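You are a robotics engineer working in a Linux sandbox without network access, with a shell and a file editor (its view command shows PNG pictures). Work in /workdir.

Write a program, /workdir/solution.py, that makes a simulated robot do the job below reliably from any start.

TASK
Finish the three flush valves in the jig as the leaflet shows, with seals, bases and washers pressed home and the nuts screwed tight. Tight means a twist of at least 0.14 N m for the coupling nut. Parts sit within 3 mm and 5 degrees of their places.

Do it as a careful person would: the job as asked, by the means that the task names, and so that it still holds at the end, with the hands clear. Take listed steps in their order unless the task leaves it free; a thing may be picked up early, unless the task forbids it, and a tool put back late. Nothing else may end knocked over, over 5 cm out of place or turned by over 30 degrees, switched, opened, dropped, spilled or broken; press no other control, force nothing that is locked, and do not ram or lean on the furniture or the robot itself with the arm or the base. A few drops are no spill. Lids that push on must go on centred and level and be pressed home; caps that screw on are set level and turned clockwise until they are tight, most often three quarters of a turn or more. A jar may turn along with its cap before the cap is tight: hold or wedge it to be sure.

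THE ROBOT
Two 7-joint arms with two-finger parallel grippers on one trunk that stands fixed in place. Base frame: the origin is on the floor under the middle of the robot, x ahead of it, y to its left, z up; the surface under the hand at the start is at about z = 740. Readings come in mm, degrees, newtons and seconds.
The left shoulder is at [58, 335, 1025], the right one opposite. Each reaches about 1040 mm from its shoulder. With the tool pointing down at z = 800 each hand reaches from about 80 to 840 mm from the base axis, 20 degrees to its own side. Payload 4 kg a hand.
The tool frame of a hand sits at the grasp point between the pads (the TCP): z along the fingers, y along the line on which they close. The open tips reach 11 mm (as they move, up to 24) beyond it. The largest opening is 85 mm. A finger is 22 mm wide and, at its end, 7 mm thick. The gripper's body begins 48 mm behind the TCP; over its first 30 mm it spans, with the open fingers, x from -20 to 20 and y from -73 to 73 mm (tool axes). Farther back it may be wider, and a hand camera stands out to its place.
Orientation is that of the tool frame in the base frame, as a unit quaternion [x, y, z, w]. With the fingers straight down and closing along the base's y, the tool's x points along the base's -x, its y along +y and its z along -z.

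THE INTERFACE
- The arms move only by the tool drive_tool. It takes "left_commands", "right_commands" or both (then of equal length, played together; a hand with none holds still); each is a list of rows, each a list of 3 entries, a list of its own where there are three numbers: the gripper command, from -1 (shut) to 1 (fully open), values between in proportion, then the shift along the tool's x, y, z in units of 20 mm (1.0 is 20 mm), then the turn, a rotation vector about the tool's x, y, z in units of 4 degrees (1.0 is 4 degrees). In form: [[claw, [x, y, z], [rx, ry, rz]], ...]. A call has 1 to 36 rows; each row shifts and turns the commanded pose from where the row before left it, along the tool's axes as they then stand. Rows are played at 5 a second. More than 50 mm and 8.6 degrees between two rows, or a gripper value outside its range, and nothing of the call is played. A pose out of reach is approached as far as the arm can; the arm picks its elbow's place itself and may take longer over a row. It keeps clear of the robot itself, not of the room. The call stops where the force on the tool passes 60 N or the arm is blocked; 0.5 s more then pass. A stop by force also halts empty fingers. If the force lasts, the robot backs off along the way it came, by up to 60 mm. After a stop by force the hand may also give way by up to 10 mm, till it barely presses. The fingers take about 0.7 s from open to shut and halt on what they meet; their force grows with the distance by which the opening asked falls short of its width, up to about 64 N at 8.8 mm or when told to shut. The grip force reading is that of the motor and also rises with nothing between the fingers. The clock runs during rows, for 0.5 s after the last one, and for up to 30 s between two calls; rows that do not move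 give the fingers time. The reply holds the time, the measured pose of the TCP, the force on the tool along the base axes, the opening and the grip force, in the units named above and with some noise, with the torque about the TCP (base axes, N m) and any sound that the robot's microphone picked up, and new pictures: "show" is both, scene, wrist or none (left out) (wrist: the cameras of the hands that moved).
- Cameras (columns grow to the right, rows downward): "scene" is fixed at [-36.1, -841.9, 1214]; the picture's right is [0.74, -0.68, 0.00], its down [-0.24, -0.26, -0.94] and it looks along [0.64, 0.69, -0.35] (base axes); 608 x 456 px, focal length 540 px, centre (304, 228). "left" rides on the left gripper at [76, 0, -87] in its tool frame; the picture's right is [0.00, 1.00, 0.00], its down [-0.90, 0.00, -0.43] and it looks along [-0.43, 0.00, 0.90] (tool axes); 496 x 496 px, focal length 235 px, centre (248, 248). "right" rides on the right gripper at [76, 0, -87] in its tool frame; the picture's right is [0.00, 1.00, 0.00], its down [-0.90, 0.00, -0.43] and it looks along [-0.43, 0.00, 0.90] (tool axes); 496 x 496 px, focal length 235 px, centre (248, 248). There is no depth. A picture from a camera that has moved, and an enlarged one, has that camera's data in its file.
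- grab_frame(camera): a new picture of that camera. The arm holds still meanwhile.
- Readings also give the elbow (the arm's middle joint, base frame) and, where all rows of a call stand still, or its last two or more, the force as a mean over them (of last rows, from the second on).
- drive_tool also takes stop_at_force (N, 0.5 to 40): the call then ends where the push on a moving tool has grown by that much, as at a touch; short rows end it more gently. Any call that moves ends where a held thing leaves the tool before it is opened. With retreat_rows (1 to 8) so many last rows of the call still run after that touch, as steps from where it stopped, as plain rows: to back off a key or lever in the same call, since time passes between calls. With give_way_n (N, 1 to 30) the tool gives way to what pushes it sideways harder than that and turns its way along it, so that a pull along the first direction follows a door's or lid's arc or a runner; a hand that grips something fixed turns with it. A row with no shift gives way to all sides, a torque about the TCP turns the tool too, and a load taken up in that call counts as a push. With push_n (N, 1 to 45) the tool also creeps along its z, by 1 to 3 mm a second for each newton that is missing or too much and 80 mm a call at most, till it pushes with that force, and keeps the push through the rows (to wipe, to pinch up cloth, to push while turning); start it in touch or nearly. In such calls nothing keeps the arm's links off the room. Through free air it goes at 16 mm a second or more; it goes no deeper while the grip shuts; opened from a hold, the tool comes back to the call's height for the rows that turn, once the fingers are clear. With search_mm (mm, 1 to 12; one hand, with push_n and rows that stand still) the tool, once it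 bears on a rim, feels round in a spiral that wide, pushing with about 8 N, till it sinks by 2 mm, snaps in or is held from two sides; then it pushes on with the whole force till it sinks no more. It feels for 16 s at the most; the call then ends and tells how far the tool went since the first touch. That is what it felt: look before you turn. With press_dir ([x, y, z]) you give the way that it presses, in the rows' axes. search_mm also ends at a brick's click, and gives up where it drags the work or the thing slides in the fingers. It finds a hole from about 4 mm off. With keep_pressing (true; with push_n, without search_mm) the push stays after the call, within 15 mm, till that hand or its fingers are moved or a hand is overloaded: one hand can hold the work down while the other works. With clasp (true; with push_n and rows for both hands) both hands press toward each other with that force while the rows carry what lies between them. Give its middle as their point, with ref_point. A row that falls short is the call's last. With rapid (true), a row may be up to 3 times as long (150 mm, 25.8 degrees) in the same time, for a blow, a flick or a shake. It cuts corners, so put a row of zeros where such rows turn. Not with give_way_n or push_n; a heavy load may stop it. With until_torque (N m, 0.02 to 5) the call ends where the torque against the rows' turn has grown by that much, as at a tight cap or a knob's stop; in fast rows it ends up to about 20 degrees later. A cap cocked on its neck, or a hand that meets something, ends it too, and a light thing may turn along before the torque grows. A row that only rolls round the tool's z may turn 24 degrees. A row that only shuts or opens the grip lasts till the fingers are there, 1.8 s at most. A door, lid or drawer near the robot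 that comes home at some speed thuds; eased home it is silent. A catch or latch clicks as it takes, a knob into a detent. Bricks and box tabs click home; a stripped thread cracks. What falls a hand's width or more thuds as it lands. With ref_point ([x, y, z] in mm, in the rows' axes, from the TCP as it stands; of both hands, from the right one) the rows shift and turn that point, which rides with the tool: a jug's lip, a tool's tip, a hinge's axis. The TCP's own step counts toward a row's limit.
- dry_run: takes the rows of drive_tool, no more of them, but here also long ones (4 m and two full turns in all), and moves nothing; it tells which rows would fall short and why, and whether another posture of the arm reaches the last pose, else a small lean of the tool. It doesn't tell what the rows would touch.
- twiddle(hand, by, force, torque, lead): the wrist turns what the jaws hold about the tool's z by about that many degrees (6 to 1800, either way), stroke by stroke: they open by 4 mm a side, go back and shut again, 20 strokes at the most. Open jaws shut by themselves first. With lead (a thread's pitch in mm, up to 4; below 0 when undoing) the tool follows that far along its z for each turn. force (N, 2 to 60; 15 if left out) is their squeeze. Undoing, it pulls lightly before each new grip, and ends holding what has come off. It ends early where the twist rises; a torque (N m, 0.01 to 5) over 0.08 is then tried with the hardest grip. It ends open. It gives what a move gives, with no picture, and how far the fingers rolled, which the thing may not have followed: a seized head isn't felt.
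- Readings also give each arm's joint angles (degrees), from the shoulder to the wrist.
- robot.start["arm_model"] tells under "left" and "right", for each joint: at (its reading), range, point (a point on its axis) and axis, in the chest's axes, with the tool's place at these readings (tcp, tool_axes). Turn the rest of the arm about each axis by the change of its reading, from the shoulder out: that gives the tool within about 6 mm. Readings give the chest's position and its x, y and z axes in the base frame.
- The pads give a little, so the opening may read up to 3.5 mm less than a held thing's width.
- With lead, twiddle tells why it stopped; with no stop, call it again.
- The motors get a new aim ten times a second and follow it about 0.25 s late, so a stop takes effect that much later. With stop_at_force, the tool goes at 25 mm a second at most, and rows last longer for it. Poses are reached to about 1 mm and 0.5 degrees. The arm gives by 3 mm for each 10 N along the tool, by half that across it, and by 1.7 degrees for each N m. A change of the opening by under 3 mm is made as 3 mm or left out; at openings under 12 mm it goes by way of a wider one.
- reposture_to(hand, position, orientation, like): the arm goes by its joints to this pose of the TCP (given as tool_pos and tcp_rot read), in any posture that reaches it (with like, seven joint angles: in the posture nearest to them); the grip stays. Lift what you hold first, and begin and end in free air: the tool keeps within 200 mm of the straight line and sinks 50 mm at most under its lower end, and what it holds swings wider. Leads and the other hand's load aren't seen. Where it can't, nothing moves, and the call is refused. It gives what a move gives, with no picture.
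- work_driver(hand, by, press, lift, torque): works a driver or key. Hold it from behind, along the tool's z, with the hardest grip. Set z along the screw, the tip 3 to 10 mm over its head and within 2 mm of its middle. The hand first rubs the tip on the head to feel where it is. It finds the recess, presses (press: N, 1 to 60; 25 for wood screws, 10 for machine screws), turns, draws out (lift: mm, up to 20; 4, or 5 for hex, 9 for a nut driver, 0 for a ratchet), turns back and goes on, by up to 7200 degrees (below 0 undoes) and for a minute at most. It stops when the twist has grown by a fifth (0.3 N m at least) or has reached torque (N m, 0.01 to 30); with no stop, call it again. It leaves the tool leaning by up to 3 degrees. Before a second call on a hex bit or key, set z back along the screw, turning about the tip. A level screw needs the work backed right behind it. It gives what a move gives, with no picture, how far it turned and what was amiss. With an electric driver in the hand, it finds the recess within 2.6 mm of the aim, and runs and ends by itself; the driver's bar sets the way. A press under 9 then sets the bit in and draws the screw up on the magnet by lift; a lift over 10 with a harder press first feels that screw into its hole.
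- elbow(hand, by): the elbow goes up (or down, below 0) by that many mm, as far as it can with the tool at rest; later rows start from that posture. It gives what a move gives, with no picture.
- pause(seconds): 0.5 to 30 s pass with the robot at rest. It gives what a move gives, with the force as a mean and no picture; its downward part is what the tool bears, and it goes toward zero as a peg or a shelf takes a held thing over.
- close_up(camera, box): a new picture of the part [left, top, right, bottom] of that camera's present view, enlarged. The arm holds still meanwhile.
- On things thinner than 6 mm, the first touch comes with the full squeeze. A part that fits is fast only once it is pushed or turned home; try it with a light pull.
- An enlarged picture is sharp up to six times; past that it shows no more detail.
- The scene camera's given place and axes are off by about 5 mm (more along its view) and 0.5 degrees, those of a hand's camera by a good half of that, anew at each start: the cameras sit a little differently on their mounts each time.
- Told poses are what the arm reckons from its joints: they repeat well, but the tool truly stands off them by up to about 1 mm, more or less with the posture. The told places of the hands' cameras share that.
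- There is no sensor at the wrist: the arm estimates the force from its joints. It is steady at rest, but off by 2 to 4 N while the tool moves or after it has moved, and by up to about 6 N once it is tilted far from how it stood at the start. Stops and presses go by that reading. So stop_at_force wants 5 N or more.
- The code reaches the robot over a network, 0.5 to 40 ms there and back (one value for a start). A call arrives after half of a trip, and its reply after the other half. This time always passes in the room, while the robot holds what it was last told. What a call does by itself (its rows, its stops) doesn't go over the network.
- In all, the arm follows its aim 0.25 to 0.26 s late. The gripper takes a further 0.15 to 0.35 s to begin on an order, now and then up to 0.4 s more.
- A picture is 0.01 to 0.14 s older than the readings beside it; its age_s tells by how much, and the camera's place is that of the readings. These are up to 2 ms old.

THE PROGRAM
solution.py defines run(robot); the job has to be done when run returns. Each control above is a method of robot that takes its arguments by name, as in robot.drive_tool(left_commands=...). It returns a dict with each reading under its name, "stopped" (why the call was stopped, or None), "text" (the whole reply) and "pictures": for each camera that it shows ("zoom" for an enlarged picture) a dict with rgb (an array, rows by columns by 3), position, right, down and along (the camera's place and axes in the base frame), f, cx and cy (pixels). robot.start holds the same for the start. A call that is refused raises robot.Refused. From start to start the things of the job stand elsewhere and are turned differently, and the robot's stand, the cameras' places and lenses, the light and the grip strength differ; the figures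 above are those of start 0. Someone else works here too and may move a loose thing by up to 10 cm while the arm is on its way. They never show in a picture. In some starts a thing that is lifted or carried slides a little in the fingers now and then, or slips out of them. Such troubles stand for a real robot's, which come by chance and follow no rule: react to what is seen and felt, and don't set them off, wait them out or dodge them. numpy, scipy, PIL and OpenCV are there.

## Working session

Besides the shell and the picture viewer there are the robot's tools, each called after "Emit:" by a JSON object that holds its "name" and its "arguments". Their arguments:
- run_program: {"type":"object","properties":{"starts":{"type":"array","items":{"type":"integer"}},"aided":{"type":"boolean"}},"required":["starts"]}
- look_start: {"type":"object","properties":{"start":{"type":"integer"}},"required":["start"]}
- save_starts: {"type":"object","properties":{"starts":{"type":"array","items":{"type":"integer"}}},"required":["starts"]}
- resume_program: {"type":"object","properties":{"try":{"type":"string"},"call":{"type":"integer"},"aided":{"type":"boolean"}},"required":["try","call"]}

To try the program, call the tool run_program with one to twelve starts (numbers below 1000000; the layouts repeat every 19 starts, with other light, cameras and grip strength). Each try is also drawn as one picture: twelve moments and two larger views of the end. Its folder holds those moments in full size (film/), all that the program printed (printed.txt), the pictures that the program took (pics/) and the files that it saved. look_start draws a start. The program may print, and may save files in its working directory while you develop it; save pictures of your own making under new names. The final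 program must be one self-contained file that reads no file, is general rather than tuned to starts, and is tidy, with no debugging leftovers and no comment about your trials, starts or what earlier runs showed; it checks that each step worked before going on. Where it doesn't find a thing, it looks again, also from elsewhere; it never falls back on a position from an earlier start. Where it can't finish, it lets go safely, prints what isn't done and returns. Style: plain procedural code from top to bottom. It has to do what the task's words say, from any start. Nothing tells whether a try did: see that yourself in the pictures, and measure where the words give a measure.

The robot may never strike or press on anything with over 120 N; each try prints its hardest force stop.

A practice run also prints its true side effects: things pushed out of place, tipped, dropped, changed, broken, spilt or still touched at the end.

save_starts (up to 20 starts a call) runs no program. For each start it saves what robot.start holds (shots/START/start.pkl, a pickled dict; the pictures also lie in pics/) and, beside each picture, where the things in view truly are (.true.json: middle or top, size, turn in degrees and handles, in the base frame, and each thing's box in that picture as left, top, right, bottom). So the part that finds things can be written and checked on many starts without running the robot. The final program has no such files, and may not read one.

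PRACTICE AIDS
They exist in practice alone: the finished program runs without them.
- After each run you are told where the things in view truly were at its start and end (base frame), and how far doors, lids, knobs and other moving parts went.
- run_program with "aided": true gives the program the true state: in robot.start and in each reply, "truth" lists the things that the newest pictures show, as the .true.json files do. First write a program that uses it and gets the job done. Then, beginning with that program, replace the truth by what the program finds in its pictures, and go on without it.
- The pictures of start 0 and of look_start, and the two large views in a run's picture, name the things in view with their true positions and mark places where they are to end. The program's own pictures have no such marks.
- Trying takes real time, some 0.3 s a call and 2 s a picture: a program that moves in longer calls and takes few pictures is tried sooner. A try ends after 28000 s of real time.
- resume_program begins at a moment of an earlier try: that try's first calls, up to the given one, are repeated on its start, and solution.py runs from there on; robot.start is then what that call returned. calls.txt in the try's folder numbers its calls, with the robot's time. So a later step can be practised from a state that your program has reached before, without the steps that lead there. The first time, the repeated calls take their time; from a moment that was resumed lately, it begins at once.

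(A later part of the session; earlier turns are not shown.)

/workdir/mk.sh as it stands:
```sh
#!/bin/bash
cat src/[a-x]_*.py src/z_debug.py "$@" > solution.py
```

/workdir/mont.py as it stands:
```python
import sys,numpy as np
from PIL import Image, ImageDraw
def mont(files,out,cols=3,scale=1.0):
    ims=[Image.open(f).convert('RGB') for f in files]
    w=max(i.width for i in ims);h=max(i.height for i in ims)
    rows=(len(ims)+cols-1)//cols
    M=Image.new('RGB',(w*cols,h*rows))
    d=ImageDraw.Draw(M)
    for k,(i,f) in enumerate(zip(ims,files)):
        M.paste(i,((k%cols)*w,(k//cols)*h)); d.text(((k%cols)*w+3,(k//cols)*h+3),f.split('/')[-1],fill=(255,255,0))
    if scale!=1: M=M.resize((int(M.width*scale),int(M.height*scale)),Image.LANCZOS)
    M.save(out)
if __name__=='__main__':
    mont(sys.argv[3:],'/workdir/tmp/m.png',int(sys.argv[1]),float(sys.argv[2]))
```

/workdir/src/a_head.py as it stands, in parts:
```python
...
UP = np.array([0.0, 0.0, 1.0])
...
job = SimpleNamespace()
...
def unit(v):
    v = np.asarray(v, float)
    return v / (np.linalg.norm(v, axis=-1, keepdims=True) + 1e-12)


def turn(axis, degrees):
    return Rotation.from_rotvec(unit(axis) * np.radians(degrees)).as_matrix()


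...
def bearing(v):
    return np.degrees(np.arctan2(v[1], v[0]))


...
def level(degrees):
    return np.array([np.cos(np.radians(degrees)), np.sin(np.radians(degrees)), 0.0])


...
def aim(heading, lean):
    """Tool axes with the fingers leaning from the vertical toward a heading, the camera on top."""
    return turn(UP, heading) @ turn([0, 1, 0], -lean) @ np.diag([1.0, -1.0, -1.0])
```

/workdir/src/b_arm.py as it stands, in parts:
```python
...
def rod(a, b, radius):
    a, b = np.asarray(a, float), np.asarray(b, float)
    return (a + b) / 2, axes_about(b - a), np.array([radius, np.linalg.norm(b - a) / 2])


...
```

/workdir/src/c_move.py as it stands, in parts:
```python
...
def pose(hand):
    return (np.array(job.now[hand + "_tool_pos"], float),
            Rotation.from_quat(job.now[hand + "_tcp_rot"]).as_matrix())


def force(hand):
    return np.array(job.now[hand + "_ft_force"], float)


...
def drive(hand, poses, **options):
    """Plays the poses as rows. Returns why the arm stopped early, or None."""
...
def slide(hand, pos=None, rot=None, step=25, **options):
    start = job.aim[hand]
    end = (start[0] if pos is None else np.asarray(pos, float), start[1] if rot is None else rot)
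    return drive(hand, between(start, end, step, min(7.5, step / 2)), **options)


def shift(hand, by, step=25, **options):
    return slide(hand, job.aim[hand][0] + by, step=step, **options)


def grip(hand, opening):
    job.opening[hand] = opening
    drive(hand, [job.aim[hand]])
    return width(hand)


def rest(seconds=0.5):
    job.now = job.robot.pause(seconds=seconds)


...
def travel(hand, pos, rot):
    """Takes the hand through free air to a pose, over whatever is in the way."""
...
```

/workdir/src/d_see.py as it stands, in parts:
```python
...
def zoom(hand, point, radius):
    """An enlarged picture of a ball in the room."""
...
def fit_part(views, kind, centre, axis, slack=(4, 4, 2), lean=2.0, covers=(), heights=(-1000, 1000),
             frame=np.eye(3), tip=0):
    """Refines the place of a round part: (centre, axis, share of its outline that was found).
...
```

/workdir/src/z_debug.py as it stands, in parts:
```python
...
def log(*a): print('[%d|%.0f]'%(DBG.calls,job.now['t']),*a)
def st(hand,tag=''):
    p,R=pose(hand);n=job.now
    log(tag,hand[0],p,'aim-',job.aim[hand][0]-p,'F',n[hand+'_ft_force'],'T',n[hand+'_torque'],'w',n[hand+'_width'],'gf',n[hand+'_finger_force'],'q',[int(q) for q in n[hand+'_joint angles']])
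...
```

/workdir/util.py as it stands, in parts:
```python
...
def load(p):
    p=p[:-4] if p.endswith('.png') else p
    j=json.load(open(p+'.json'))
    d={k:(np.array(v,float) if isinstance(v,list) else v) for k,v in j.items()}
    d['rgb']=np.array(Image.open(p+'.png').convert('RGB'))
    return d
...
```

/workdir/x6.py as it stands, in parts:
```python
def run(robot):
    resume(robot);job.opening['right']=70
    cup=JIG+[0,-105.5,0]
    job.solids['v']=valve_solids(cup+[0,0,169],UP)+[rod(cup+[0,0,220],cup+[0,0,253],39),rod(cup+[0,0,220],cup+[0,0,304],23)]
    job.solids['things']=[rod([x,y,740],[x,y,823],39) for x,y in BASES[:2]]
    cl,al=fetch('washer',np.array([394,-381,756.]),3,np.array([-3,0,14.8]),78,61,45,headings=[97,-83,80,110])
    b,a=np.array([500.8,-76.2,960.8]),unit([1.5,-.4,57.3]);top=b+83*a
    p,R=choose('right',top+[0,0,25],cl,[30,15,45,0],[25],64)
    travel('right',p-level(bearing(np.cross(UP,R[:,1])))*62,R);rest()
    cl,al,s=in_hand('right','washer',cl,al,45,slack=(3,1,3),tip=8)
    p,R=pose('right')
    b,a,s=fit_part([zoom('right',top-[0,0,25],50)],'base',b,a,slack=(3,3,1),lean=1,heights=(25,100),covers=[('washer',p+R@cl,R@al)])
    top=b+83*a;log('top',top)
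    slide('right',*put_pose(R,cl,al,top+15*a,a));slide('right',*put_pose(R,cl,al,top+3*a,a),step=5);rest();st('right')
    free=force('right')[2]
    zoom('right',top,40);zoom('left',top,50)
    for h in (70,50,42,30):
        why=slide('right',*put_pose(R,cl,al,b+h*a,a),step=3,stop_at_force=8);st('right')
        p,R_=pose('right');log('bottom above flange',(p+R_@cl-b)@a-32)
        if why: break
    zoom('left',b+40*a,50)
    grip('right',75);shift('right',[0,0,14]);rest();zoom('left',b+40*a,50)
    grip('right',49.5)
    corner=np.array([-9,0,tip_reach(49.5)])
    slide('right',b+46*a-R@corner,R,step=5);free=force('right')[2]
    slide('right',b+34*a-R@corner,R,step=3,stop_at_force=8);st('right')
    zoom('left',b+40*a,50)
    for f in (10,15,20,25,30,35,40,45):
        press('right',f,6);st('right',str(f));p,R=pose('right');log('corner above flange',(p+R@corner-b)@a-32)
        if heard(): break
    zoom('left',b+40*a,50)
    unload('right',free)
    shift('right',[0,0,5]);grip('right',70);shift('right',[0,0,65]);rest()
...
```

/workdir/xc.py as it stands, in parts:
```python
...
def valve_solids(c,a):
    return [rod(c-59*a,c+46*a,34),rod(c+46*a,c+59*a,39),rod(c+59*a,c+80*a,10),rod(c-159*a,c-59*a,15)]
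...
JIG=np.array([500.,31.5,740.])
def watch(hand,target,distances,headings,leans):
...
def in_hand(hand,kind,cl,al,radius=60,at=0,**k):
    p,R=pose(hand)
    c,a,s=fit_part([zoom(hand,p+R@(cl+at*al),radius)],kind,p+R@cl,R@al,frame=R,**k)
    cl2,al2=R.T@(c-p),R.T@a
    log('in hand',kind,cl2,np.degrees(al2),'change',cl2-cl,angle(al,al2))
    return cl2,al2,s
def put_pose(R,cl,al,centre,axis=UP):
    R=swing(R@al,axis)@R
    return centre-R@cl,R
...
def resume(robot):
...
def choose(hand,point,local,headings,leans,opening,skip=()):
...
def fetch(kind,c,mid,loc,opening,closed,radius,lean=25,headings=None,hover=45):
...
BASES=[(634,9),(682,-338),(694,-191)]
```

Emit:
{"name": "resume_program", "arguments": {"try": "014_start1", "call": 120}}

```text
start 1: the program ran to its end; ended at 184 s after 50 calls; force stops 0; side effects: none; picture: runs/015_start1/film.png
truly, at the start (base frame, mm): unsealed flush valve middle [449.0, 485.0, 776.0], turned -91.0 degrees; unsealed flush valve middle [461.0, 374.0, 776.0], turned -88.0 degrees; unsealed flush valve middle [473.0, 263.0, 776.0], turned -85.0 degrees; orange seal middle [279.0, -176.0, 761.0], turned -83.0 degrees; valve base middle [634.0, 9.0, 782.0], turned -26.0 degrees; rubber washer middle [369.0, -166.0, 759.0], turned -83.0 degrees; coupling nut middle [289.0, -40.0, 750.0], turned 162.0 degrees; orange seal middle [292.0, -284.0, 761.0], turned -83.0 degrees; valve base middle [682.0, -338.0, 782.0], turned 102.0 degrees; rubber washer middle [381.0, -273.0, 759.0], turned -83.0 degrees; coupling nut middle [579.0, -310.0, 750.0], turned -123.0 degrees; orange seal middle [304.0, -391.0, 761.0], turned -83.0 degrees; valve base middle [694.0, -191.0, 782.0], turned 158.0 degrees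; rubber washer middle [394.0, -381.0, 759.0], turned -83.0 degrees; coupling nut middle [498.0, -433.0, 750.0], turned -76.0 degrees; unsealed valve stem middle [461.0, 262.0, 775.0], slid to -0.0 (shut 0.0, open -32.0)
truly, at the end (base frame, mm): unsealed flush valve middle [449.0, 485.0, 776.0], turned -91.0 degrees; unsealed flush valve middle [461.0, 375.0, 776.0], turned -88.0 degrees; unsealed flush valve middle [499.0, -75.0, 910.0], turned -178.0 degrees; orange seal middle [279.0, -176.0, 761.0], turned -83.0 degrees; valve base middle [634.0, 9.0, 782.0], turned -26.0 degrees; rubber washer middle [369.0, -166.0, 759.0], turned -83.0 degrees; coupling nut middle [289.0, -40.0, 750.0], turned 162.0 degrees; orange seal middle [292.0, -284.0, 761.0], turned -83.0 degrees; valve base middle [682.0, -338.0, 782.0], turned 102.0 degrees; rubber washer middle [381.0, -273.0, 759.0], turned -83.0 degrees; coupling nut middle [579.0, -310.0, 750.0], turned -123.0 degrees; orange seal middle [501.0, -75.0, 987.0], turned -171.0 degrees; valve base middle [501.0, -75.0, 1003.0], turned -171.0 degrees; rubber washer middle [392.0, -380.0, 759.0], turned -83.0 degrees; coupling nut middle [498.0, -433.0, 750.0], turned -76.0 degrees; unsealed valve stem middle [498.0, -75.0, 897.0], slid to -0.3 (shut 0.0, open -32.0)
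truly, parts that move: unsealed valve stem slides from 0 (shut) to -32 (open) mm: -0 at the start, -0.7 to 0.1 on the way, -0.3 at the end
ed; the commanded pose now lies on the row's line, as far along as the tool got
[22|156]  r [ 498.3  -78.1 1017.8] aim- [0. 0. 0.] F [-0.8, -0.3, 3.0] T [-0.1, -0.18, 0.01] w 61.1 gf 0.3 q [0, 14, -34, 105, 10, 35, -8]
[22|156] bottom above flange 4.847766177817881
[30|162]  r [ 500.2  -76.3 1019.1] aim- [0. 0. 0.] F [-0.5, -0.4, 5.6] T [0.06, 0.11, 0.18] w 49.9 gf 0.5 q [3, 15, -33, 102, 14, 39, -12]
[32|164] 10 r [ 500.7  -75.8 1018.9] aim- [0. 0. 0.] F [-1.1, -1.4, 10.9] T [0.1, 0.17, 0.28] w 50.4 gf 1.0 q [3, 15, -33, 102, 14, 39, -12]
[32|164] corner above flange 2.9201852824127954
[33|166] 15 r [ 501.   -75.8 1018.6] aim- [0. 0. 0.] F [-1.7, -1.5, 14.8] T [0.1, 0.17, 0.3] w 50.4 gf 2.0 q [3, 15, -33, 102, 14, 39, -12]
[33|166] corner above flange 2.632442598296997
[34|167] 20 r [ 501.5  -75.5 1019. ] aim- [0. 0. 0.] F [-3.3, -1.9, 20.3] T [-0.04, 0.16, 0.17] w 48.0 gf 6.5 q [2, 15, -33, 102, 14, 38, -12]
[34|167] corner above flange 3.056071100456819
[35|169] 25 r [ 501.9  -74.6 1018.8] aim- [0. 0. 0.] F [-3.7, -2.7, 26.2] T [-0.06, 0.13, 0.13] w 48.0 gf 6.5 q [3, 15, -33, 102, 14, 38, -12]
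[35|169] corner above flange 2.867295221239935
[36|171] 30 r [ 502.3  -73.9 1018.8] aim- [0. 0. 0.] F [-2.0, -2.2, 30.6] T [0.08, 0.29, 0.08] w 48.0 gf 6.5 q [3, 15, -32, 103, 15, 37, -12]
[36|171] corner above flange 2.8946803297936583
[37|172] 35 r [ 502.7  -73.5 1018.7] aim- [0. 0. 0.] F [-2.6, -3.0, 35.2] T [0.09, 0.31, 0.1] w 48.0 gf 7.1 q [3, 15, -32, 103, 15, 37, -12]
[37|172] corner above flange 2.8086929942227243
[38|174] 40 r [ 502.9  -73.5 1018.9] aim- [0. 0. 0.] F [-3.0, -3.1, 41.1] T [0.14, 0.35, 0.1] w 48.3 gf 8.5 q [3, 15, -32, 103, 15, 36, -12]
[38|174] corner above flange 3.027513800146714
[39|176] 45 r [ 503.7  -72.9 1018.5] aim- [0. 0. 0.] F [-3.3, -3.8, 45.3] T [0.16, 0.37, 0.13] w 48.8 gf 9.4 q [3, 15, -32, 103, 15, 36, -12]
[39|176] corner above flange 2.6565591327308766
[41|177] unload r [ 501.7  -74.6 1019.1] aim- [0. 0. 0.] F [0.1, 0.7, 13.0] T [0.27, 0.19, -0.04] w 47.7 gf 3.9 q [3, 15, -32, 102, 14, 39, -11]
[42|178] unload r [ 500.9  -75.1 1019.4] aim- [0. 0. 0.] F [0.1, 2.0, 6.2] T [0.08, 0.12, -0.02] w 47.2 gf 0.9 q [3, 15, -33, 102, 14, 39, -11]
[43|179] unload r [ 500.6  -76.3 1018.8] aim- [0. 0. 0.] F [-0.1, 0.5, 4.5] T [0.09, 0.11, -0.04] w 50.4 gf 0.6 q [3, 15, -32, 102, 14, 39, -11]
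[44|180] unload r [ 500.   -76.9 1018.9] aim- [0.6 0.6 1. ] F [-0.5, 1.1, 3.5] T [0.03, 0.03, -0.12] w 50.4 gf 0.8 q [3, 15, -33, 102, 14, 39, -11]
```

```bash
cd /workdir; d=$(ls -d runs/* | tail -1); head -16 $d/printed.txt | tail -15 | cut -c1-220; python mont.py 5 0.6 $d/o*.jpg $(ls $d/pics/*.png | sed -n '5,$p')
```

```text
[0|130] choose [ 394.4 -384.5  773.7] (97, 25, np.float64(28.764809530277233), np.float64(183.81663345807956))
[3|136] fit washer [ 393.7 -380.7  755.4] moved [-0.3  0.3 -0.6] axis [-0.2  0.2 57.3] share 0.83 o1
[5|138]  r [ 392.7 -384.6  773.3] aim- [ 1.4  0.3 -0.2] F [0.2, 0.3, 2.2] T [-0.08, -0.18, 0.06] w 78.1 gf 0.0 q [-53, 48, -37, 115, 9, 36, 111]
[6|139]  r [ 392.7 -384.7  773.3] aim- [ 1.4  0.4 -0.2] F [0.2, 0.1, 2.2] T [-0.05, -0.17, 0.05] w 61.6 gf 1.7 q [-53, 48, -37, 115, 9, 36, 111]
[8|142]  r [ 392.3 -384.8  859.2] aim- [ 0.5  0.5 -0.3] F [-0.5, 1.4, 0.3] T [-0.14, -0.38, -0.13] w 60.8 gf 0.1 q [-58, 37, -44, 112, 4, 49, 111]
[9|142] fit washer [ 393.1 -381.2  837.8] moved [-0.2 -0.3 -3.5] axis [ 1.  -3.9 57.2] share 0.10 o2
[9|142] in hand washer [-5.8  1.3 20.9] [ 20.3   0.4 -53.6] change [-1.8 -0.2  3.1] 4.428422225421698
[9|142] choose [ 499.3  -77.5 1090.2] (30, 25, np.float64(52.60351913942169), np.float64(27.70535943939573))
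[12|146] fit washer [ 448.3 -110.2 1070. ] moved [-1.3 -2.   1.1] axis [ 2.4  3.4 57.1] share 0.12 o3
[12|146] in hand washer [-7.3  2.3 19. ] [ 27.7  -1.8 -50.1] change [-1.5  1.  -1.9] 8.514772774756459
[13|146] fit base [500.5 -76.6 960.6] moved [-0.3 -0.4 -0.2] axis [ 1.5 -0.4 57.3] share 0.92 o4
[13|146] top [ 502.6  -77.1 1043.6]
[16|150]  r [ 499.3  -77.3 1066.7] aim- [0.7 0.  0.2] F [1.2, 0.2, 1.4] T [-0.04, 0.13, 0.16] w 60.8 gf 0.1 q [-3, 12, -37, 98, 7, 44, -5]
[19|151]  r [ 499.4  -77.9 1050.3] aim- [0.2 0.7 0.6] F [-1.3, 1.2, 1.7] T [-0.18, -0.12, -0.06] w 60.8 gf 0.0 q [-2, 12, -36, 100, 8, 41, -6]
[19|151] bottom above flange 37.360416491936306
```

View /workdir/tmp/m.png

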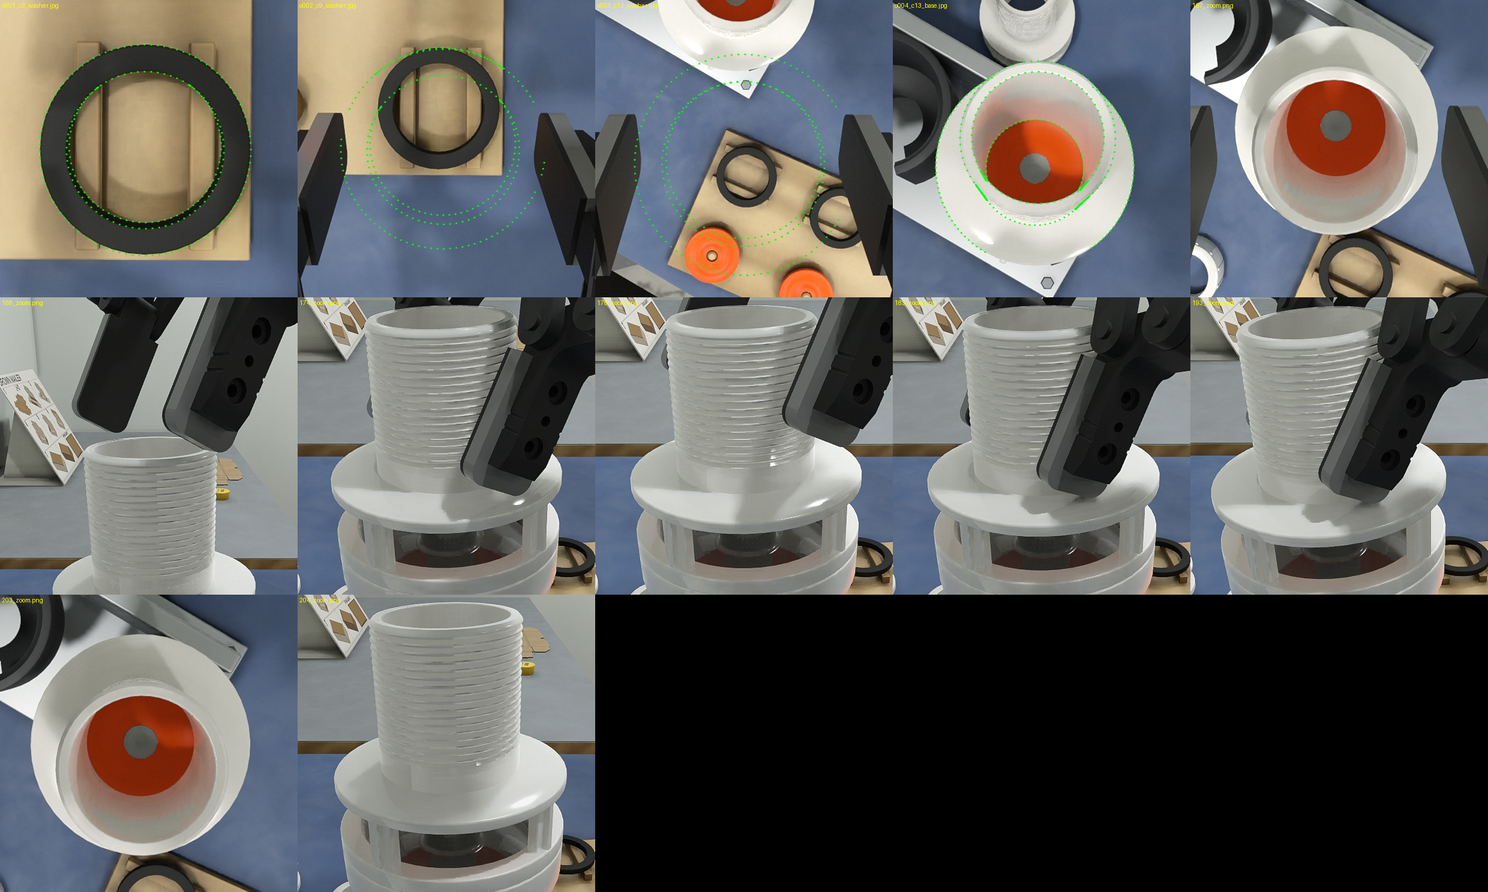

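```bash
cd /workdir; cat > x7.py <<'E'
def run(robot):
    resume(robot);job.opening['right']=78
    c=np.array([393.7,-380.7,759.])
    shift('right',[1.4,0.3,-1.5]);rest();st('right');zoom('right',c,42)
    for w in (66,62.5,59,55,50,40,55,59,62.5):
        grip('right',w);rest();st('right',str(w));zoom('right',c,42)
    grip('right',59)
    shift('right',[0,0,15],step=5);st('right');zoom('right',c+[0,0,15],42)
    shift('right',[0,0,50],step=25);st('right');zoom('right',c+[0,0,65],42)
E
./mk.sh xc.py x7.py; sed -n '121,127p' runs/015_start1/calls.txt | tr '\n' ';'
```

```text
121 134.9 s drive_tool;122 135.9 s pause;123 135.9 s close_up;124 137.1 s drive_tool;125 138.2 s drive_tool;126 139.3 s drive_tool;127 140.4 s drive_tool;
```

Emit:
{"name": "resume_program", "arguments": {"try": "015_start1", "call": 125}}

```text
start 1: the program ran to its end; ended at 162 s after 35 calls; force stops 0; side effects: vj washer3 is still touched; picture: runs/016_start1/film.png
truly, at the start (base frame, mm): unsealed flush valve middle [449.0, 485.0, 776.0], turned -91.0 degrees; unsealed flush valve middle [461.0, 374.0, 776.0], turned -88.0 degrees; unsealed flush valve middle [473.0, 263.0, 776.0], turned -85.0 degrees; orange seal middle [279.0, -176.0, 761.0], turned -83.0 degrees; valve base middle [634.0, 9.0, 782.0], turned -26.0 degrees; rubber washer middle [369.0, -166.0, 759.0], turned -83.0 degrees; coupling nut middle [289.0, -40.0, 750.0], turned 162.0 degrees; orange seal middle [292.0, -284.0, 761.0], turned -83.0 degrees; valve base middle [682.0, -338.0, 782.0], turned 102.0 degrees; rubber washer middle [381.0, -273.0, 759.0], turned -83.0 degrees; coupling nut middle [579.0, -310.0, 750.0], turned -123.0 degrees; orange seal middle [304.0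, -391.0, 761.0], turned -83.0 degrees; valve base middle [694.0, -191.0, 782.0], turned 158.0 degrees; rubber washer middle [394.0, -381.0, 759.0], turned -83.0 degrees; coupling nut middle [498.0, -433.0, 750.0], turned -76.0 degrees; unsealed valve stem middle [461.0, 262.0, 775.0], slid to -0.0 (shut 0.0, open -32.0)
truly, at the end (base frame, mm): unsealed flush valve middle [449.0, 485.0, 776.0], turned -91.0 degrees; unsealed flush valve middle [461.0, 375.0, 776.0], turned -88.0 degrees; unsealed flush valve middle [500.0, -75.0, 910.0], turned -179.0 degrees; orange seal middle [279.0, -176.0, 761.0], turned -83.0 degrees; valve base middle [634.0, 9.0, 782.0], turned -26.0 degrees; rubber washer middle [369.0, -166.0, 759.0], turned -83.0 degrees; coupling nut middle [289.0, -40.0, 750.0], turned 162.0 degrees; orange seal middle [292.0, -284.0, 761.0], turned -83.0 degrees; valve base middle [682.0, -338.0, 782.0], turned 102.0 degrees; rubber washer middle [381.0, -273.0, 759.0], turned -83.0 degrees; coupling nut middle [579.0, -310.0, 750.0], turned -123.0 degrees; valve base middle [502.0, -76.0, 1003.0], turned -172.0 degrees; rubber washer middle [394.0, -381.0, 824.0], turned -84.0 degrees; coupling nut middle [498.0, -433.0, 750.0], turned -76.0 degrees; unsealed valve stem middle [499.0, -75.0, 897.0], slid to -0.2 (shut 0.0, open -32.0); seal board middle [336.0, -278.0, 752.0], turned -83.0 degrees
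truly, parts that move: unsealed valve stem slides from 0 (shut) to -32 (open) mm: -0 at the start, -0.2 to -0 on the way, -0.2 at the end
['stopped', 'text', 't', 'left_tool_pos', 'left_tcp_rot', 'left_ft_force', 'left_torque', 'left_width', 'left_finger_force', 'left_joint angles', 'left_elbow', 'right_tool_pos', 'right_tcp_rot', 'right_ft_force', 'right_torque', 'right_width', 'right_finger_force', 'right_joint angles', 'right_elbow', "right joints allow a turn about the tool's z of", 'chest position', 'chest axes', 'pictures', 'arm_model']
[2|140]  r [ 394.3 -384.2  772.3] aim- [-0.1 -0.3 -0.5] F [-0.4, 0.5, 1.8] T [-0.17, -0.28, -0.04] w 78.1 gf 0.1 q [-53, 48, -37, 115, 9, 36, 111]
[5|142] 66 r [ 394.3 -384.2  772.3] aim- [-0.1 -0.3 -0.5] F [-0.5, 0.5, 1.8] T [-0.16, -0.29, -0.04] w 65.9 gf 0.1 q [-53, 48, -37, 115, 9, 36, 111]
[8|144] 62.5 r [ 394.3 -384.2  772.3] aim- [-0.1 -0.3 -0.5] F [-0.5, 0.4, 1.7] T [-0.15, -0.28, -0.04] w 63.2 gf 1.2 q [-53, 48, -37, 115, 9, 36, 111]
[11|147] 59 r [ 394.3 -384.2  772.3] aim- [-0.1 -0.3 -0.5] F [-0.4, 0.5, 1.7] T [-0.16, -0.28, -0.03] w 64.0 gf 27.5 q [-53, 48, -37, 115, 9, 36, 111]
[14|149] 55 r [ 394.3 -384.2  772.3] aim- [-0.1 -0.3 -0.5] F [-0.4, 0.5, 1.7] T [-0.16, -0.28, -0.03] w 64.0 gf 47.1 q [-53, 48, -37, 115, 9, 36, 111]
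[17|150] 50 r [ 394.3 -384.2  772.3] aim- [-0.1 -0.3 -0.5] F [-0.4, 0.5, 1.6] T [-0.16, -0.28, -0.04] w 64.0 gf 47.3 q [-53, 48, -37, 115, 9, 36, 111]
[20|152] 40 r [ 394.3 -384.2  772.3] aim- [-0.1 -0.3 -0.5] F [-0.5, 0.5, 1.7] T [-0.16, -0.28, -0.04] w 64.0 gf 47.3 q [-53, 48, -37, 115, 9, 36, 111]
[23|154] 55 r [ 394.3 -384.2  772.3] aim- [-0.1 -0.3 -0.5] F [-0.4, 0.6, 1.7] T [-0.16, -0.28, -0.03] w 64.0 gf 47.2 q [-53, 48, -37, 115, 9, 36, 111]
[26|156] 59 r [ 394.3 -384.2  772.3] aim- [-0.1 -0.3 -0.5] F [-0.5, 0.5, 1.7] T [-0.17, -0.29, -0.04] w 64.0 gf 29.9 q [-53, 48, -37, 115, 9, 36, 111]
[29|159] 62.5 r [ 394.3 -384.2  772.3] aim- [-0.1 -0.3 -0.5] F [-0.4, 0.5, 1.9] T [-0.17, -0.27, -0.04] w 63.2 gf 0.9 q [-53, 48, -37, 115, 9, 36, 111]
[32|161]  r [ 394.5 -384.2  787.5] aim- [-0.3 -0.3 -0.7] F [-0.5, 0.6, 0.8] T [-0.01, -0.21, -0.22] w 64.0 gf 28.5 q [-54, 46, -39, 115, 8, 38, 111]
[34|162]  r [ 394.1 -384.4  837.5] aim- [ 0.1 -0.1 -0.7] F [-0.8, 0.0, 2.2] T [-0.07, -0.26, -0.15] w 64.0 gf 27.8 q [-57, 40, -43, 113, 5, 46, 111]
```

```bash
cd /workdir; d=$(ls -d runs/* | tail -1);  python mont.py 4 0.7 $d/pics/*.png
```

```text
(no output)
```

View /workdir/tmp/m.png

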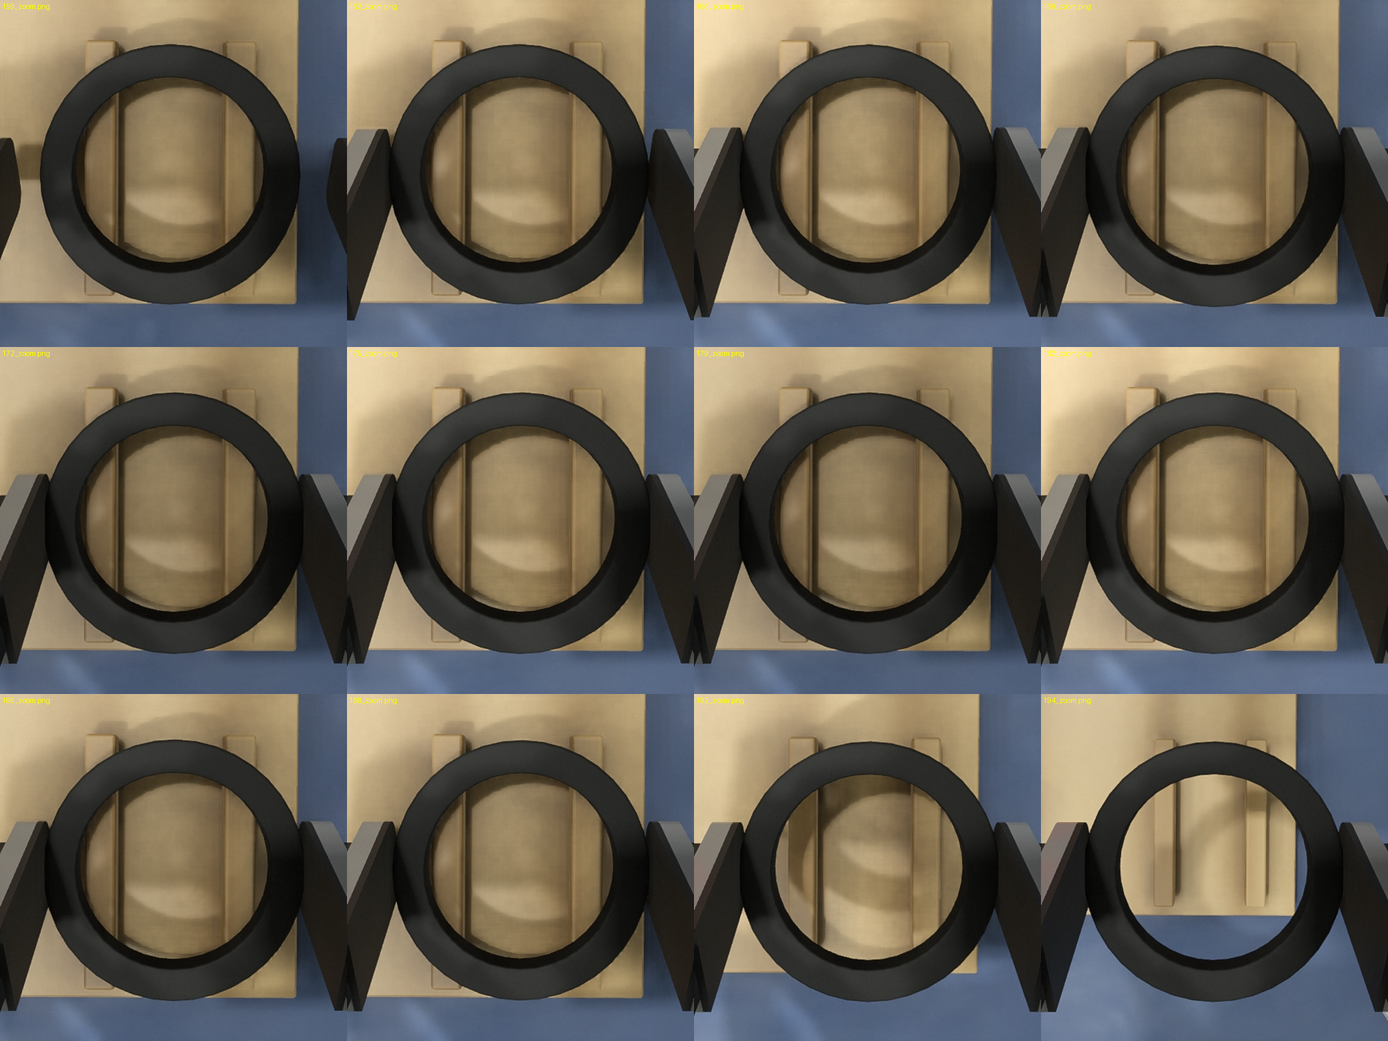

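```bash
cd /workdir; python - <<'E'
s=open('x6.py').read()
a=s.index("    cl,al=fetch");b=s.index("    b,a=np.array")
s=s[:a]+"""    job.opening['right']=59;grip('right',50);p,R=pose('right');cl,al=R.T@(np.array([394,-381,820.5])-p),R.T@UP
    cl,al,s=in_hand('right','washer',cl,al,45,slack=(3,1,3),tip=8);job.load['right']=np.array([np.r_[cl,33]])
"""+s[b:]
s=s.replace("corner=np.array([-9,","corner=np.array([-10,").replace("grip('right',49.5)","grip('right',50)").replace("b+46*a-R@corner","b+48*a-R@corner").replace("shift('right',[0,0,14])","shift('right',[0,0,16])")
open('x6.py','w').write(s)
E
./mk.sh xc.py x6.py; tail -2 runs/016_start1/calls.txt
```

```text
159 161.6 s drive_tool
160 161.6 s close_up
```

Emit:
{"name": "resume_program", "arguments": {"try": "016_start1", "call": 159}}

```text
start 1: the program ran to its end; ended at 195 s after 36 calls; force stops 0; side effects: none; picture: runs/017_start1/film.png
truly, at the start (base frame, mm): unsealed flush valve middle [449.0, 485.0, 776.0], turned -91.0 degrees; unsealed flush valve middle [461.0, 374.0, 776.0], turned -88.0 degrees; unsealed flush valve middle [473.0, 263.0, 776.0], turned -85.0 degrees; orange seal middle [279.0, -176.0, 761.0], turned -83.0 degrees; valve base middle [634.0, 9.0, 782.0], turned -26.0 degrees; rubber washer middle [369.0, -166.0, 759.0], turned -83.0 degrees; coupling nut middle [289.0, -40.0, 750.0], turned 162.0 degrees; orange seal middle [292.0, -284.0, 761.0], turned -83.0 degrees; valve base middle [682.0, -338.0, 782.0], turned 102.0 degrees; rubber washer middle [381.0, -273.0, 759.0], turned -83.0 degrees; coupling nut middle [579.0, -310.0, 750.0], turned -123.0 degrees; orange seal middle [304.0, -391.0, 761.0], turned -83.0 degrees; valve base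 middle [694.0, -191.0, 782.0], turned 158.0 degrees; rubber washer middle [394.0, -381.0, 759.0], turned -83.0 degrees; coupling nut middle [498.0, -433.0, 750.0], turned -76.0 degrees; unsealed valve stem middle [461.0, 262.0, 775.0], slid to -0.0 (shut 0.0, open -32.0)
truly, at the end (base frame, mm): unsealed flush valve middle [449.0, 485.0, 776.0], turned -91.0 degrees; unsealed flush valve middle [461.0, 375.0, 776.0], turned -88.0 degrees; unsealed flush valve middle [500.0, -75.0, 909.0], turned -178.0 degrees; orange seal middle [279.0, -176.0, 761.0], turned -83.0 degrees; valve base middle [634.0, 9.0, 782.0], turned -26.0 degrees; rubber washer middle [369.0, -166.0, 759.0], turned -83.0 degrees; coupling nut middle [289.0, -40.0, 750.0], turned 162.0 degrees; orange seal middle [292.0, -284.0, 761.0], turned -83.0 degrees; valve base middle [682.0, -338.0, 782.0], turned 102.0 degrees; rubber washer middle [381.0, -273.0, 759.0], turned -83.0 degrees; coupling nut middle [579.0, -310.0, 750.0], turned -123.0 degrees; orange seal middle [501.0, -75.0, 987.0], turned -172.0 degrees; valve base middle [501.0, -75.0, 1003.0], turned -171.0 degrees; rubber washer middle [501.0, -75.0, 999.0], turned -151.0 degrees; coupling nut middle [498.0, -433.0, 750.0], turned -76.0 degrees; unsealed valve stem middle [499.0, -75.0, 897.0], slid to -0.2 (shut 0.0, open -32.0)
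truly, parts that move: unsealed valve stem slides from 0 (shut) to -32 (open) mm: -0 at the start, -0.3 to -0 on the way, -0.2 at the end
 o2
[5|167] in hand washer [-3.4  0.8 17.7] [ 25.1  -0.  -51.5] change [1.2 0.1 0.6] 0.3996211428107625
[6|167] fit base [500.5 -76.2 960.6] moved [-0.3 -0.  -0.2] axis [ 1.5 -0.4 57.3] share 0.86 o3
[6|167] top [ 502.7  -76.7 1043.6]
[9|171]  r [ 499.2  -77.8 1064.8] aim- [-0.5 -0.7 -0.6] F [-0.2, 1.4, 1.4] T [-0.15, 0.0, 0.04] w 64.0 gf 47.4 q [4, 12, -30, 96, 8, 48, -6]
[12|173]  r [ 498.4  -78.1 1048.1] aim- [-0.1 -0.3  0.1] F [0.3, 1.8, 1.6] T [-0.18, -0.02, 0.0] w 64.0 gf 48.1 q [4, 13, -29, 98, 9, 45, -7]
[12|173] bottom above flange 37.930439705296806
[13|175]  r [ 497.3  -77.8 1027.6] aim- [ 0.5 -0.5  0.6] F [-0.5, 1.7, 3.4] T [-0.28, -0.07, 0.01] w 64.0 gf 47.2 q [5, 14, -29, 101, 10, 41, -8]
[13|175] bottom above flange 17.407371022851315
[14|176]  r [ 497.2  -77.7 1019.6] aim- [ 0.4 -0.5  0.6] F [-0.5, 1.1, 1.9] T [-0.12, -0.1, 0.05] w 64.0 gf 47.7 q [5, 14, -29, 102, 10, 40, -9]
[14|176] bottom above flange 9.407001997374984
   [15] drive_tool >> stopped in row 4 (right hand): the force on the tool changed by as much as was asked; the commanded pose now lies on the row's line, as far along as the tool got
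[15|178]  r [ 498.6  -77.6 1016.6] aim- [0. 0. 0.] F [-0.1, 0.1, 3.5] T [-0.1, 0.04, 0.04] w 64.0 gf 47.4 q [6, 14, -28, 102, 11, 39, -9]
[15|178] bottom above flange 6.472511011706679
   [23] drive_tool >> stopped in row 5 (right hand): the force on the tool changed by as much as was asked; the commanded pose now lies on the row's line, as far along as the tool got
[23|185]  r [ 502.   -76.1 1026.5] aim- [0. 0. 0.] F [-1.6, 1.1, 1.7] T [-0.12, -0.19, -0.23] w 49.6 gf 0.2 q [6, 14, -28, 100, 11, 41, -10]
[25|187] 10 r [ 502.8  -76.  1026.3] aim- [0. 0. 0.] F [-2.4, 0.2, 10.2] T [0.0, -0.22, -0.19] w 49.9 gf 0.8 q [6, 14, -28, 100, 11, 41, -9]
[25|187] corner above flange 9.913213588766538
   [26] drive_tool >> heard: snap
[26|188] 15 r [ 502.8  -75.8 1025.2] aim- [0. 0. 0.] F [-3.5, -0.5, 14.3] T [-0.12, -0.22, -0.09] w 49.9 gf 2.1 q [6, 14, -28, 101, 11, 40, -10]
[26|188] corner above flange 8.813897302773107
[28|189] unload r [ 502.4  -75.9 1025.3] aim- [0. 0. 0.] F [-1.2, 0.3, 5.8] T [0.09, -0.18, -0.02] w 49.9 gf 0.7 q [7, 14, -28, 100, 11, 41, -10]
[29|190] unload r [ 502.3  -76.  1025.4] aim- [0. 0. 0.] F [-1.1, 0.6, 4.7] T [0.06, -0.18, -0.02] w 49.9 gf 1.2 q [7, 14, -28, 100, 11, 41, -10]
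[30|190] unload r [ 501.8  -76.2 1025.2] aim- [0.5 0.2 1.2] F [-1.1, 1.0, 3.9] T [0.07, -0.14, -0.02] w 49.9 gf 0.4 q [7, 14, -28, 100, 11, 41, -9]
```

```bash
cd /workdir; d=$(ls -d runs/* | tail -1); head -20 $d/printed.txt | tail -19 | cut -c1-220; python mont.py 4 0.7 $d/o*.jpg $(ls $d/pics/*.png | sed -n '4,$p')
```

```text
[2|163] fit washer [ 394.5 -381.8  819.3] moved [ 0.5 -0.8 -1.2] axis [-0.1  1.6 57.3] share 0.70 o1
[2|163] in hand washer [-4.7  0.7 17.1] [ 25.5   0.  -51.3] change [-1.3  0.4  0.7] 1.5923395626251822
[2|163] choose [ 500.   -77.7 1086.2] (30, 25, np.float64(52.10527190236189), np.float64(23.8044131107184))
[5|167] fit washer [ 450.4 -107.7 1069.3] moved [ 1.3  0.6 -0.1] axis [ 1.   0.3 57.3] share 0.69 o2
[5|167] in hand washer [-3.4  0.8 17.7] [ 25.1  -0.  -51.5] change [1.2 0.1 0.6] 0.3996211428107625
[6|167] fit base [500.5 -76.2 960.6] moved [-0.3 -0.  -0.2] axis [ 1.5 -0.4 57.3] share 0.86 o3
[6|167] top [ 502.7  -76.7 1043.6]
[9|171]  r [ 499.2  -77.8 1064.8] aim- [-0.5 -0.7 -0.6] F [-0.2, 1.4, 1.4] T [-0.15, 0.0, 0.04] w 64.0 gf 47.4 q [4, 12, -30, 96, 8, 48, -6]
[12|173]  r [ 498.4  -78.1 1048.1] aim- [-0.1 -0.3  0.1] F [0.3, 1.8, 1.6] T [-0.18, -0.02, 0.0] w 64.0 gf 48.1 q [4, 13, -29, 98, 9, 45, -7]
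[12|173] bottom above flange 37.930439705296806
[13|175]  r [ 497.3  -77.8 1027.6] aim- [ 0.5 -0.5  0.6] F [-0.5, 1.7, 3.4] T [-0.28, -0.07, 0.01] w 64.0 gf 47.2 q [5, 14, -29, 101, 10, 41, -8]
[13|175] bottom above flange 17.407371022851315
[14|176]  r [ 497.2  -77.7 1019.6] aim- [ 0.4 -0.5  0.6] F [-0.5, 1.1, 1.9] T [-0.12, -0.1, 0.05] w 64.0 gf 47.7 q [5, 14, -29, 102, 10, 40, -9]
[14|176] bottom above flange 9.407001997374984
   [15] drive_tool >> stopped in row 4 (right hand): the force on the tool changed by as much as was asked; the commanded pose now lies on the row's line, as far along as the tool got
[15|178]  r [ 498.6  -77.6 1016.6] aim- [0. 0. 0.] F [-0.1, 0.1, 3.5] T [-0.1, 0.04, 0.04] w 64.0 gf 47.4 q [6, 14, -28, 102, 11, 39, -9]
[15|178] bottom above flange 6.472511011706679
   [23] drive_tool >> stopped in row 5 (right hand): the force on the tool changed by as much as was asked; the commanded pose now lies on the row's line, as far along as the tool got
[23|185]  r [ 502.   -76.1 1026.5] aim- [0. 0. 0.] F [-1.6, 1.1, 1.7] T [-0.12, -0.19, -0.23] w 49.6 gf 0.2 q [6, 14, -28, 100, 11, 41, -10]
```

View /workdir/tmp/m.png

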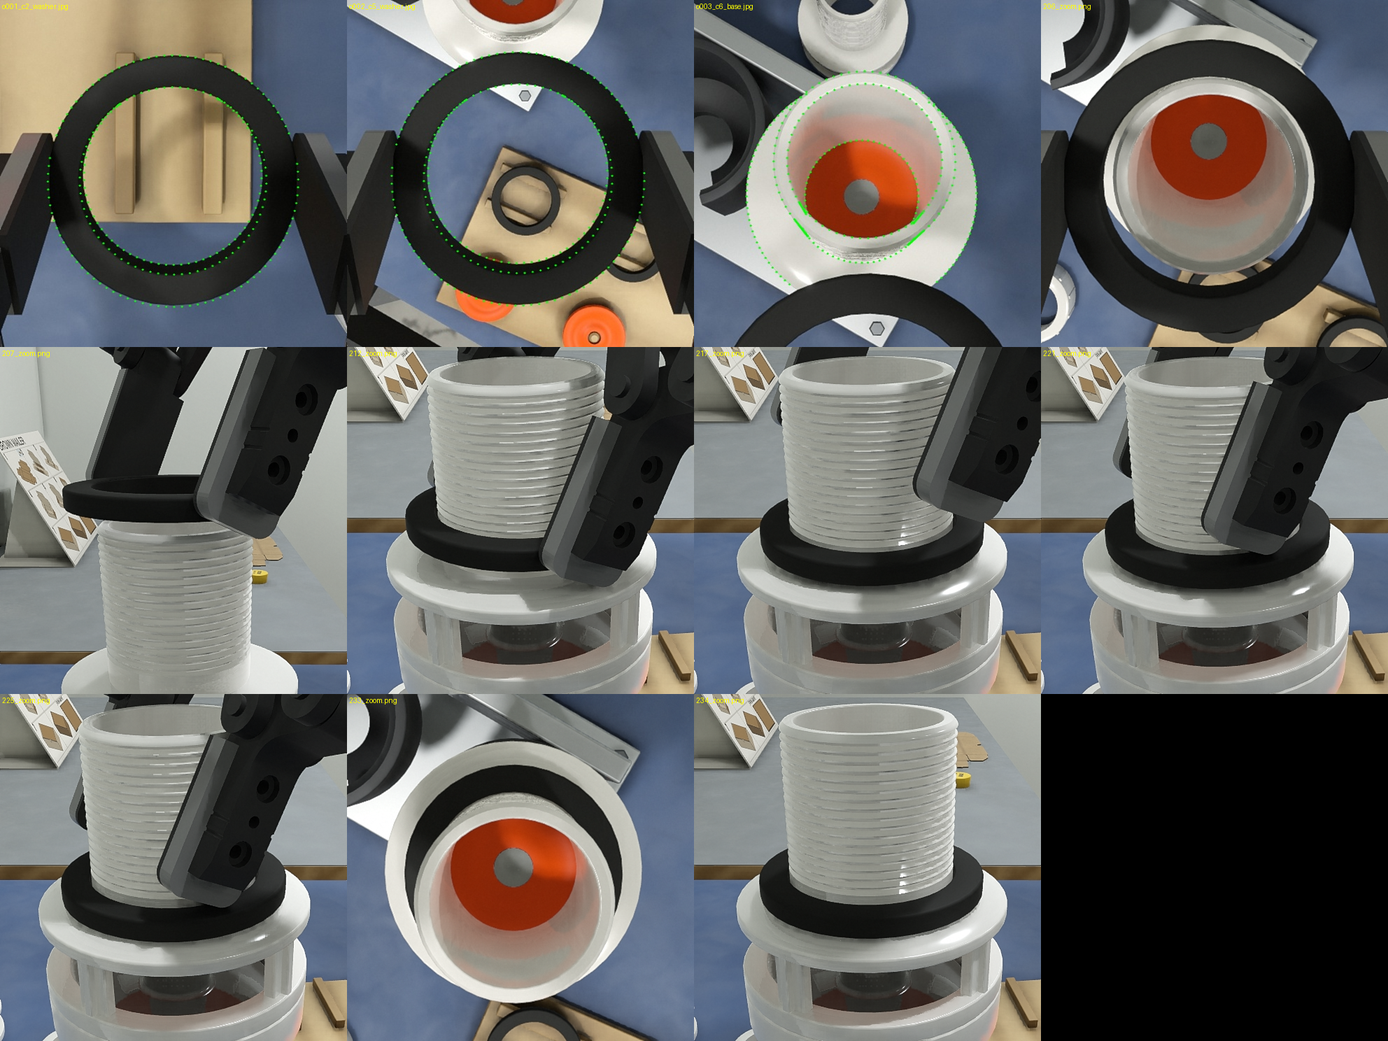

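```bash
cd /workdir; cat >> xc.py <<'E'
def truths(*names):
    r=job.robot.grab_frame(camera='left')
    t=r.get('truth') or []
    if isinstance(t,dict): t=t.get('things',[])
    return [(x['name'][-9:],x['centre'],x.get('yaw'),x.get('tilt')) for x in t if x['centre'][2]>880 and any(n in x['name'] for n in names)]
def screw(hand,centre,axis,deg,pitch=0,step=6,**k):
    p,R=job.aim[hand];n=int(np.ceil(abs(deg)/step))
    return drive(hand,[(centre+turn(axis,deg*t/n)@(p-centre)+axis*pitch*deg*t/n/360,turn(axis,deg*t/n)@R) for t in range(1,n+1)],**k)
E
cat > x8.py <<'E'
def run(robot):
    resume(robot);job.opening['right']=70
    cup=JIG+[0,-105.5,0]
    job.solids['v']=valve_solids(cup+[0,0,169],UP)+[rod(cup+[0,0,220],cup+[0,0,260],39),rod(cup+[0,0,220],cup+[0,0,304],23)]
    job.solids['things']=[rod([x,y,740],[x,y,823],39) for x,y in BASES[:2]]
    watch('left',cup+[0,0,290],[260,300],[-90,-70,-110],[100,90,80,70,60])
    cl,al=fetch('nut',np.array([498,-433,740.]),12,np.array([-1,0,11.5]),78,0,42,headings=[0,30,60])
    b,a=np.array([500.5,-76.2,961.]),unit([1,-.4,57.3]);top=b+83*a
    p,R=choose('right',top+[0,0,25],cl,[65],[25],58)
    travel('right',p-level(bearing(np.cross(UP,R[:,1])))*62,R);rest()
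    cl,al,s=in_hand('right','nut',cl,al,42,at=10,slack=(3,1,3),tip=8)
    p,R=pose('right');zoom('left',p+R@cl,40)
    b,a,s=fit_part([zoom('right',top-[0,0,25],50)],'base',b,a,slack=(3,3,1),lean=1,heights=(25,100),covers=[('nut',p+R@cl,R@al),('washer',b+35*a,a)])
    top=b+83*a;log('top',top)
    slide('right',*put_pose(R,cl,al,top+15*a,a));slide('right',*put_pose(R,cl,al,top+3*a,a),step=5);rest();st('right')
    free=force('right')[2]
    zoom('right',top,40);zoom('left',top,50)
    why=slide('right',*put_pose(R,cl,al,top-16*a,a),step=3,stop_at_force=6);st('right')
    def height():
        p,R=pose('right');return round((p+R@cl-top)@a,2)
    log('h',height(),truths('nut','flush'));zoom('left',top,50)
    shift('right',[0,0,-3]);st('right')
    for k in range(5):
        for j in range(2):
            p,R=pose('right')
            screw('right',p+R@cl,a,-40,2);st('right',str(height()))
        log(truths('nut','flush'))
        grip('right',68);screw('right',top,a,80,step=7.5);grip('right',0)
    zoom('left',top,50)
E
./mk.sh xc.py x8.py; tail -3 runs/017_start1/calls.txt
```

```text
193 194.6 s pause
194 194.6 s close_up
195 194.6 s close_up
```

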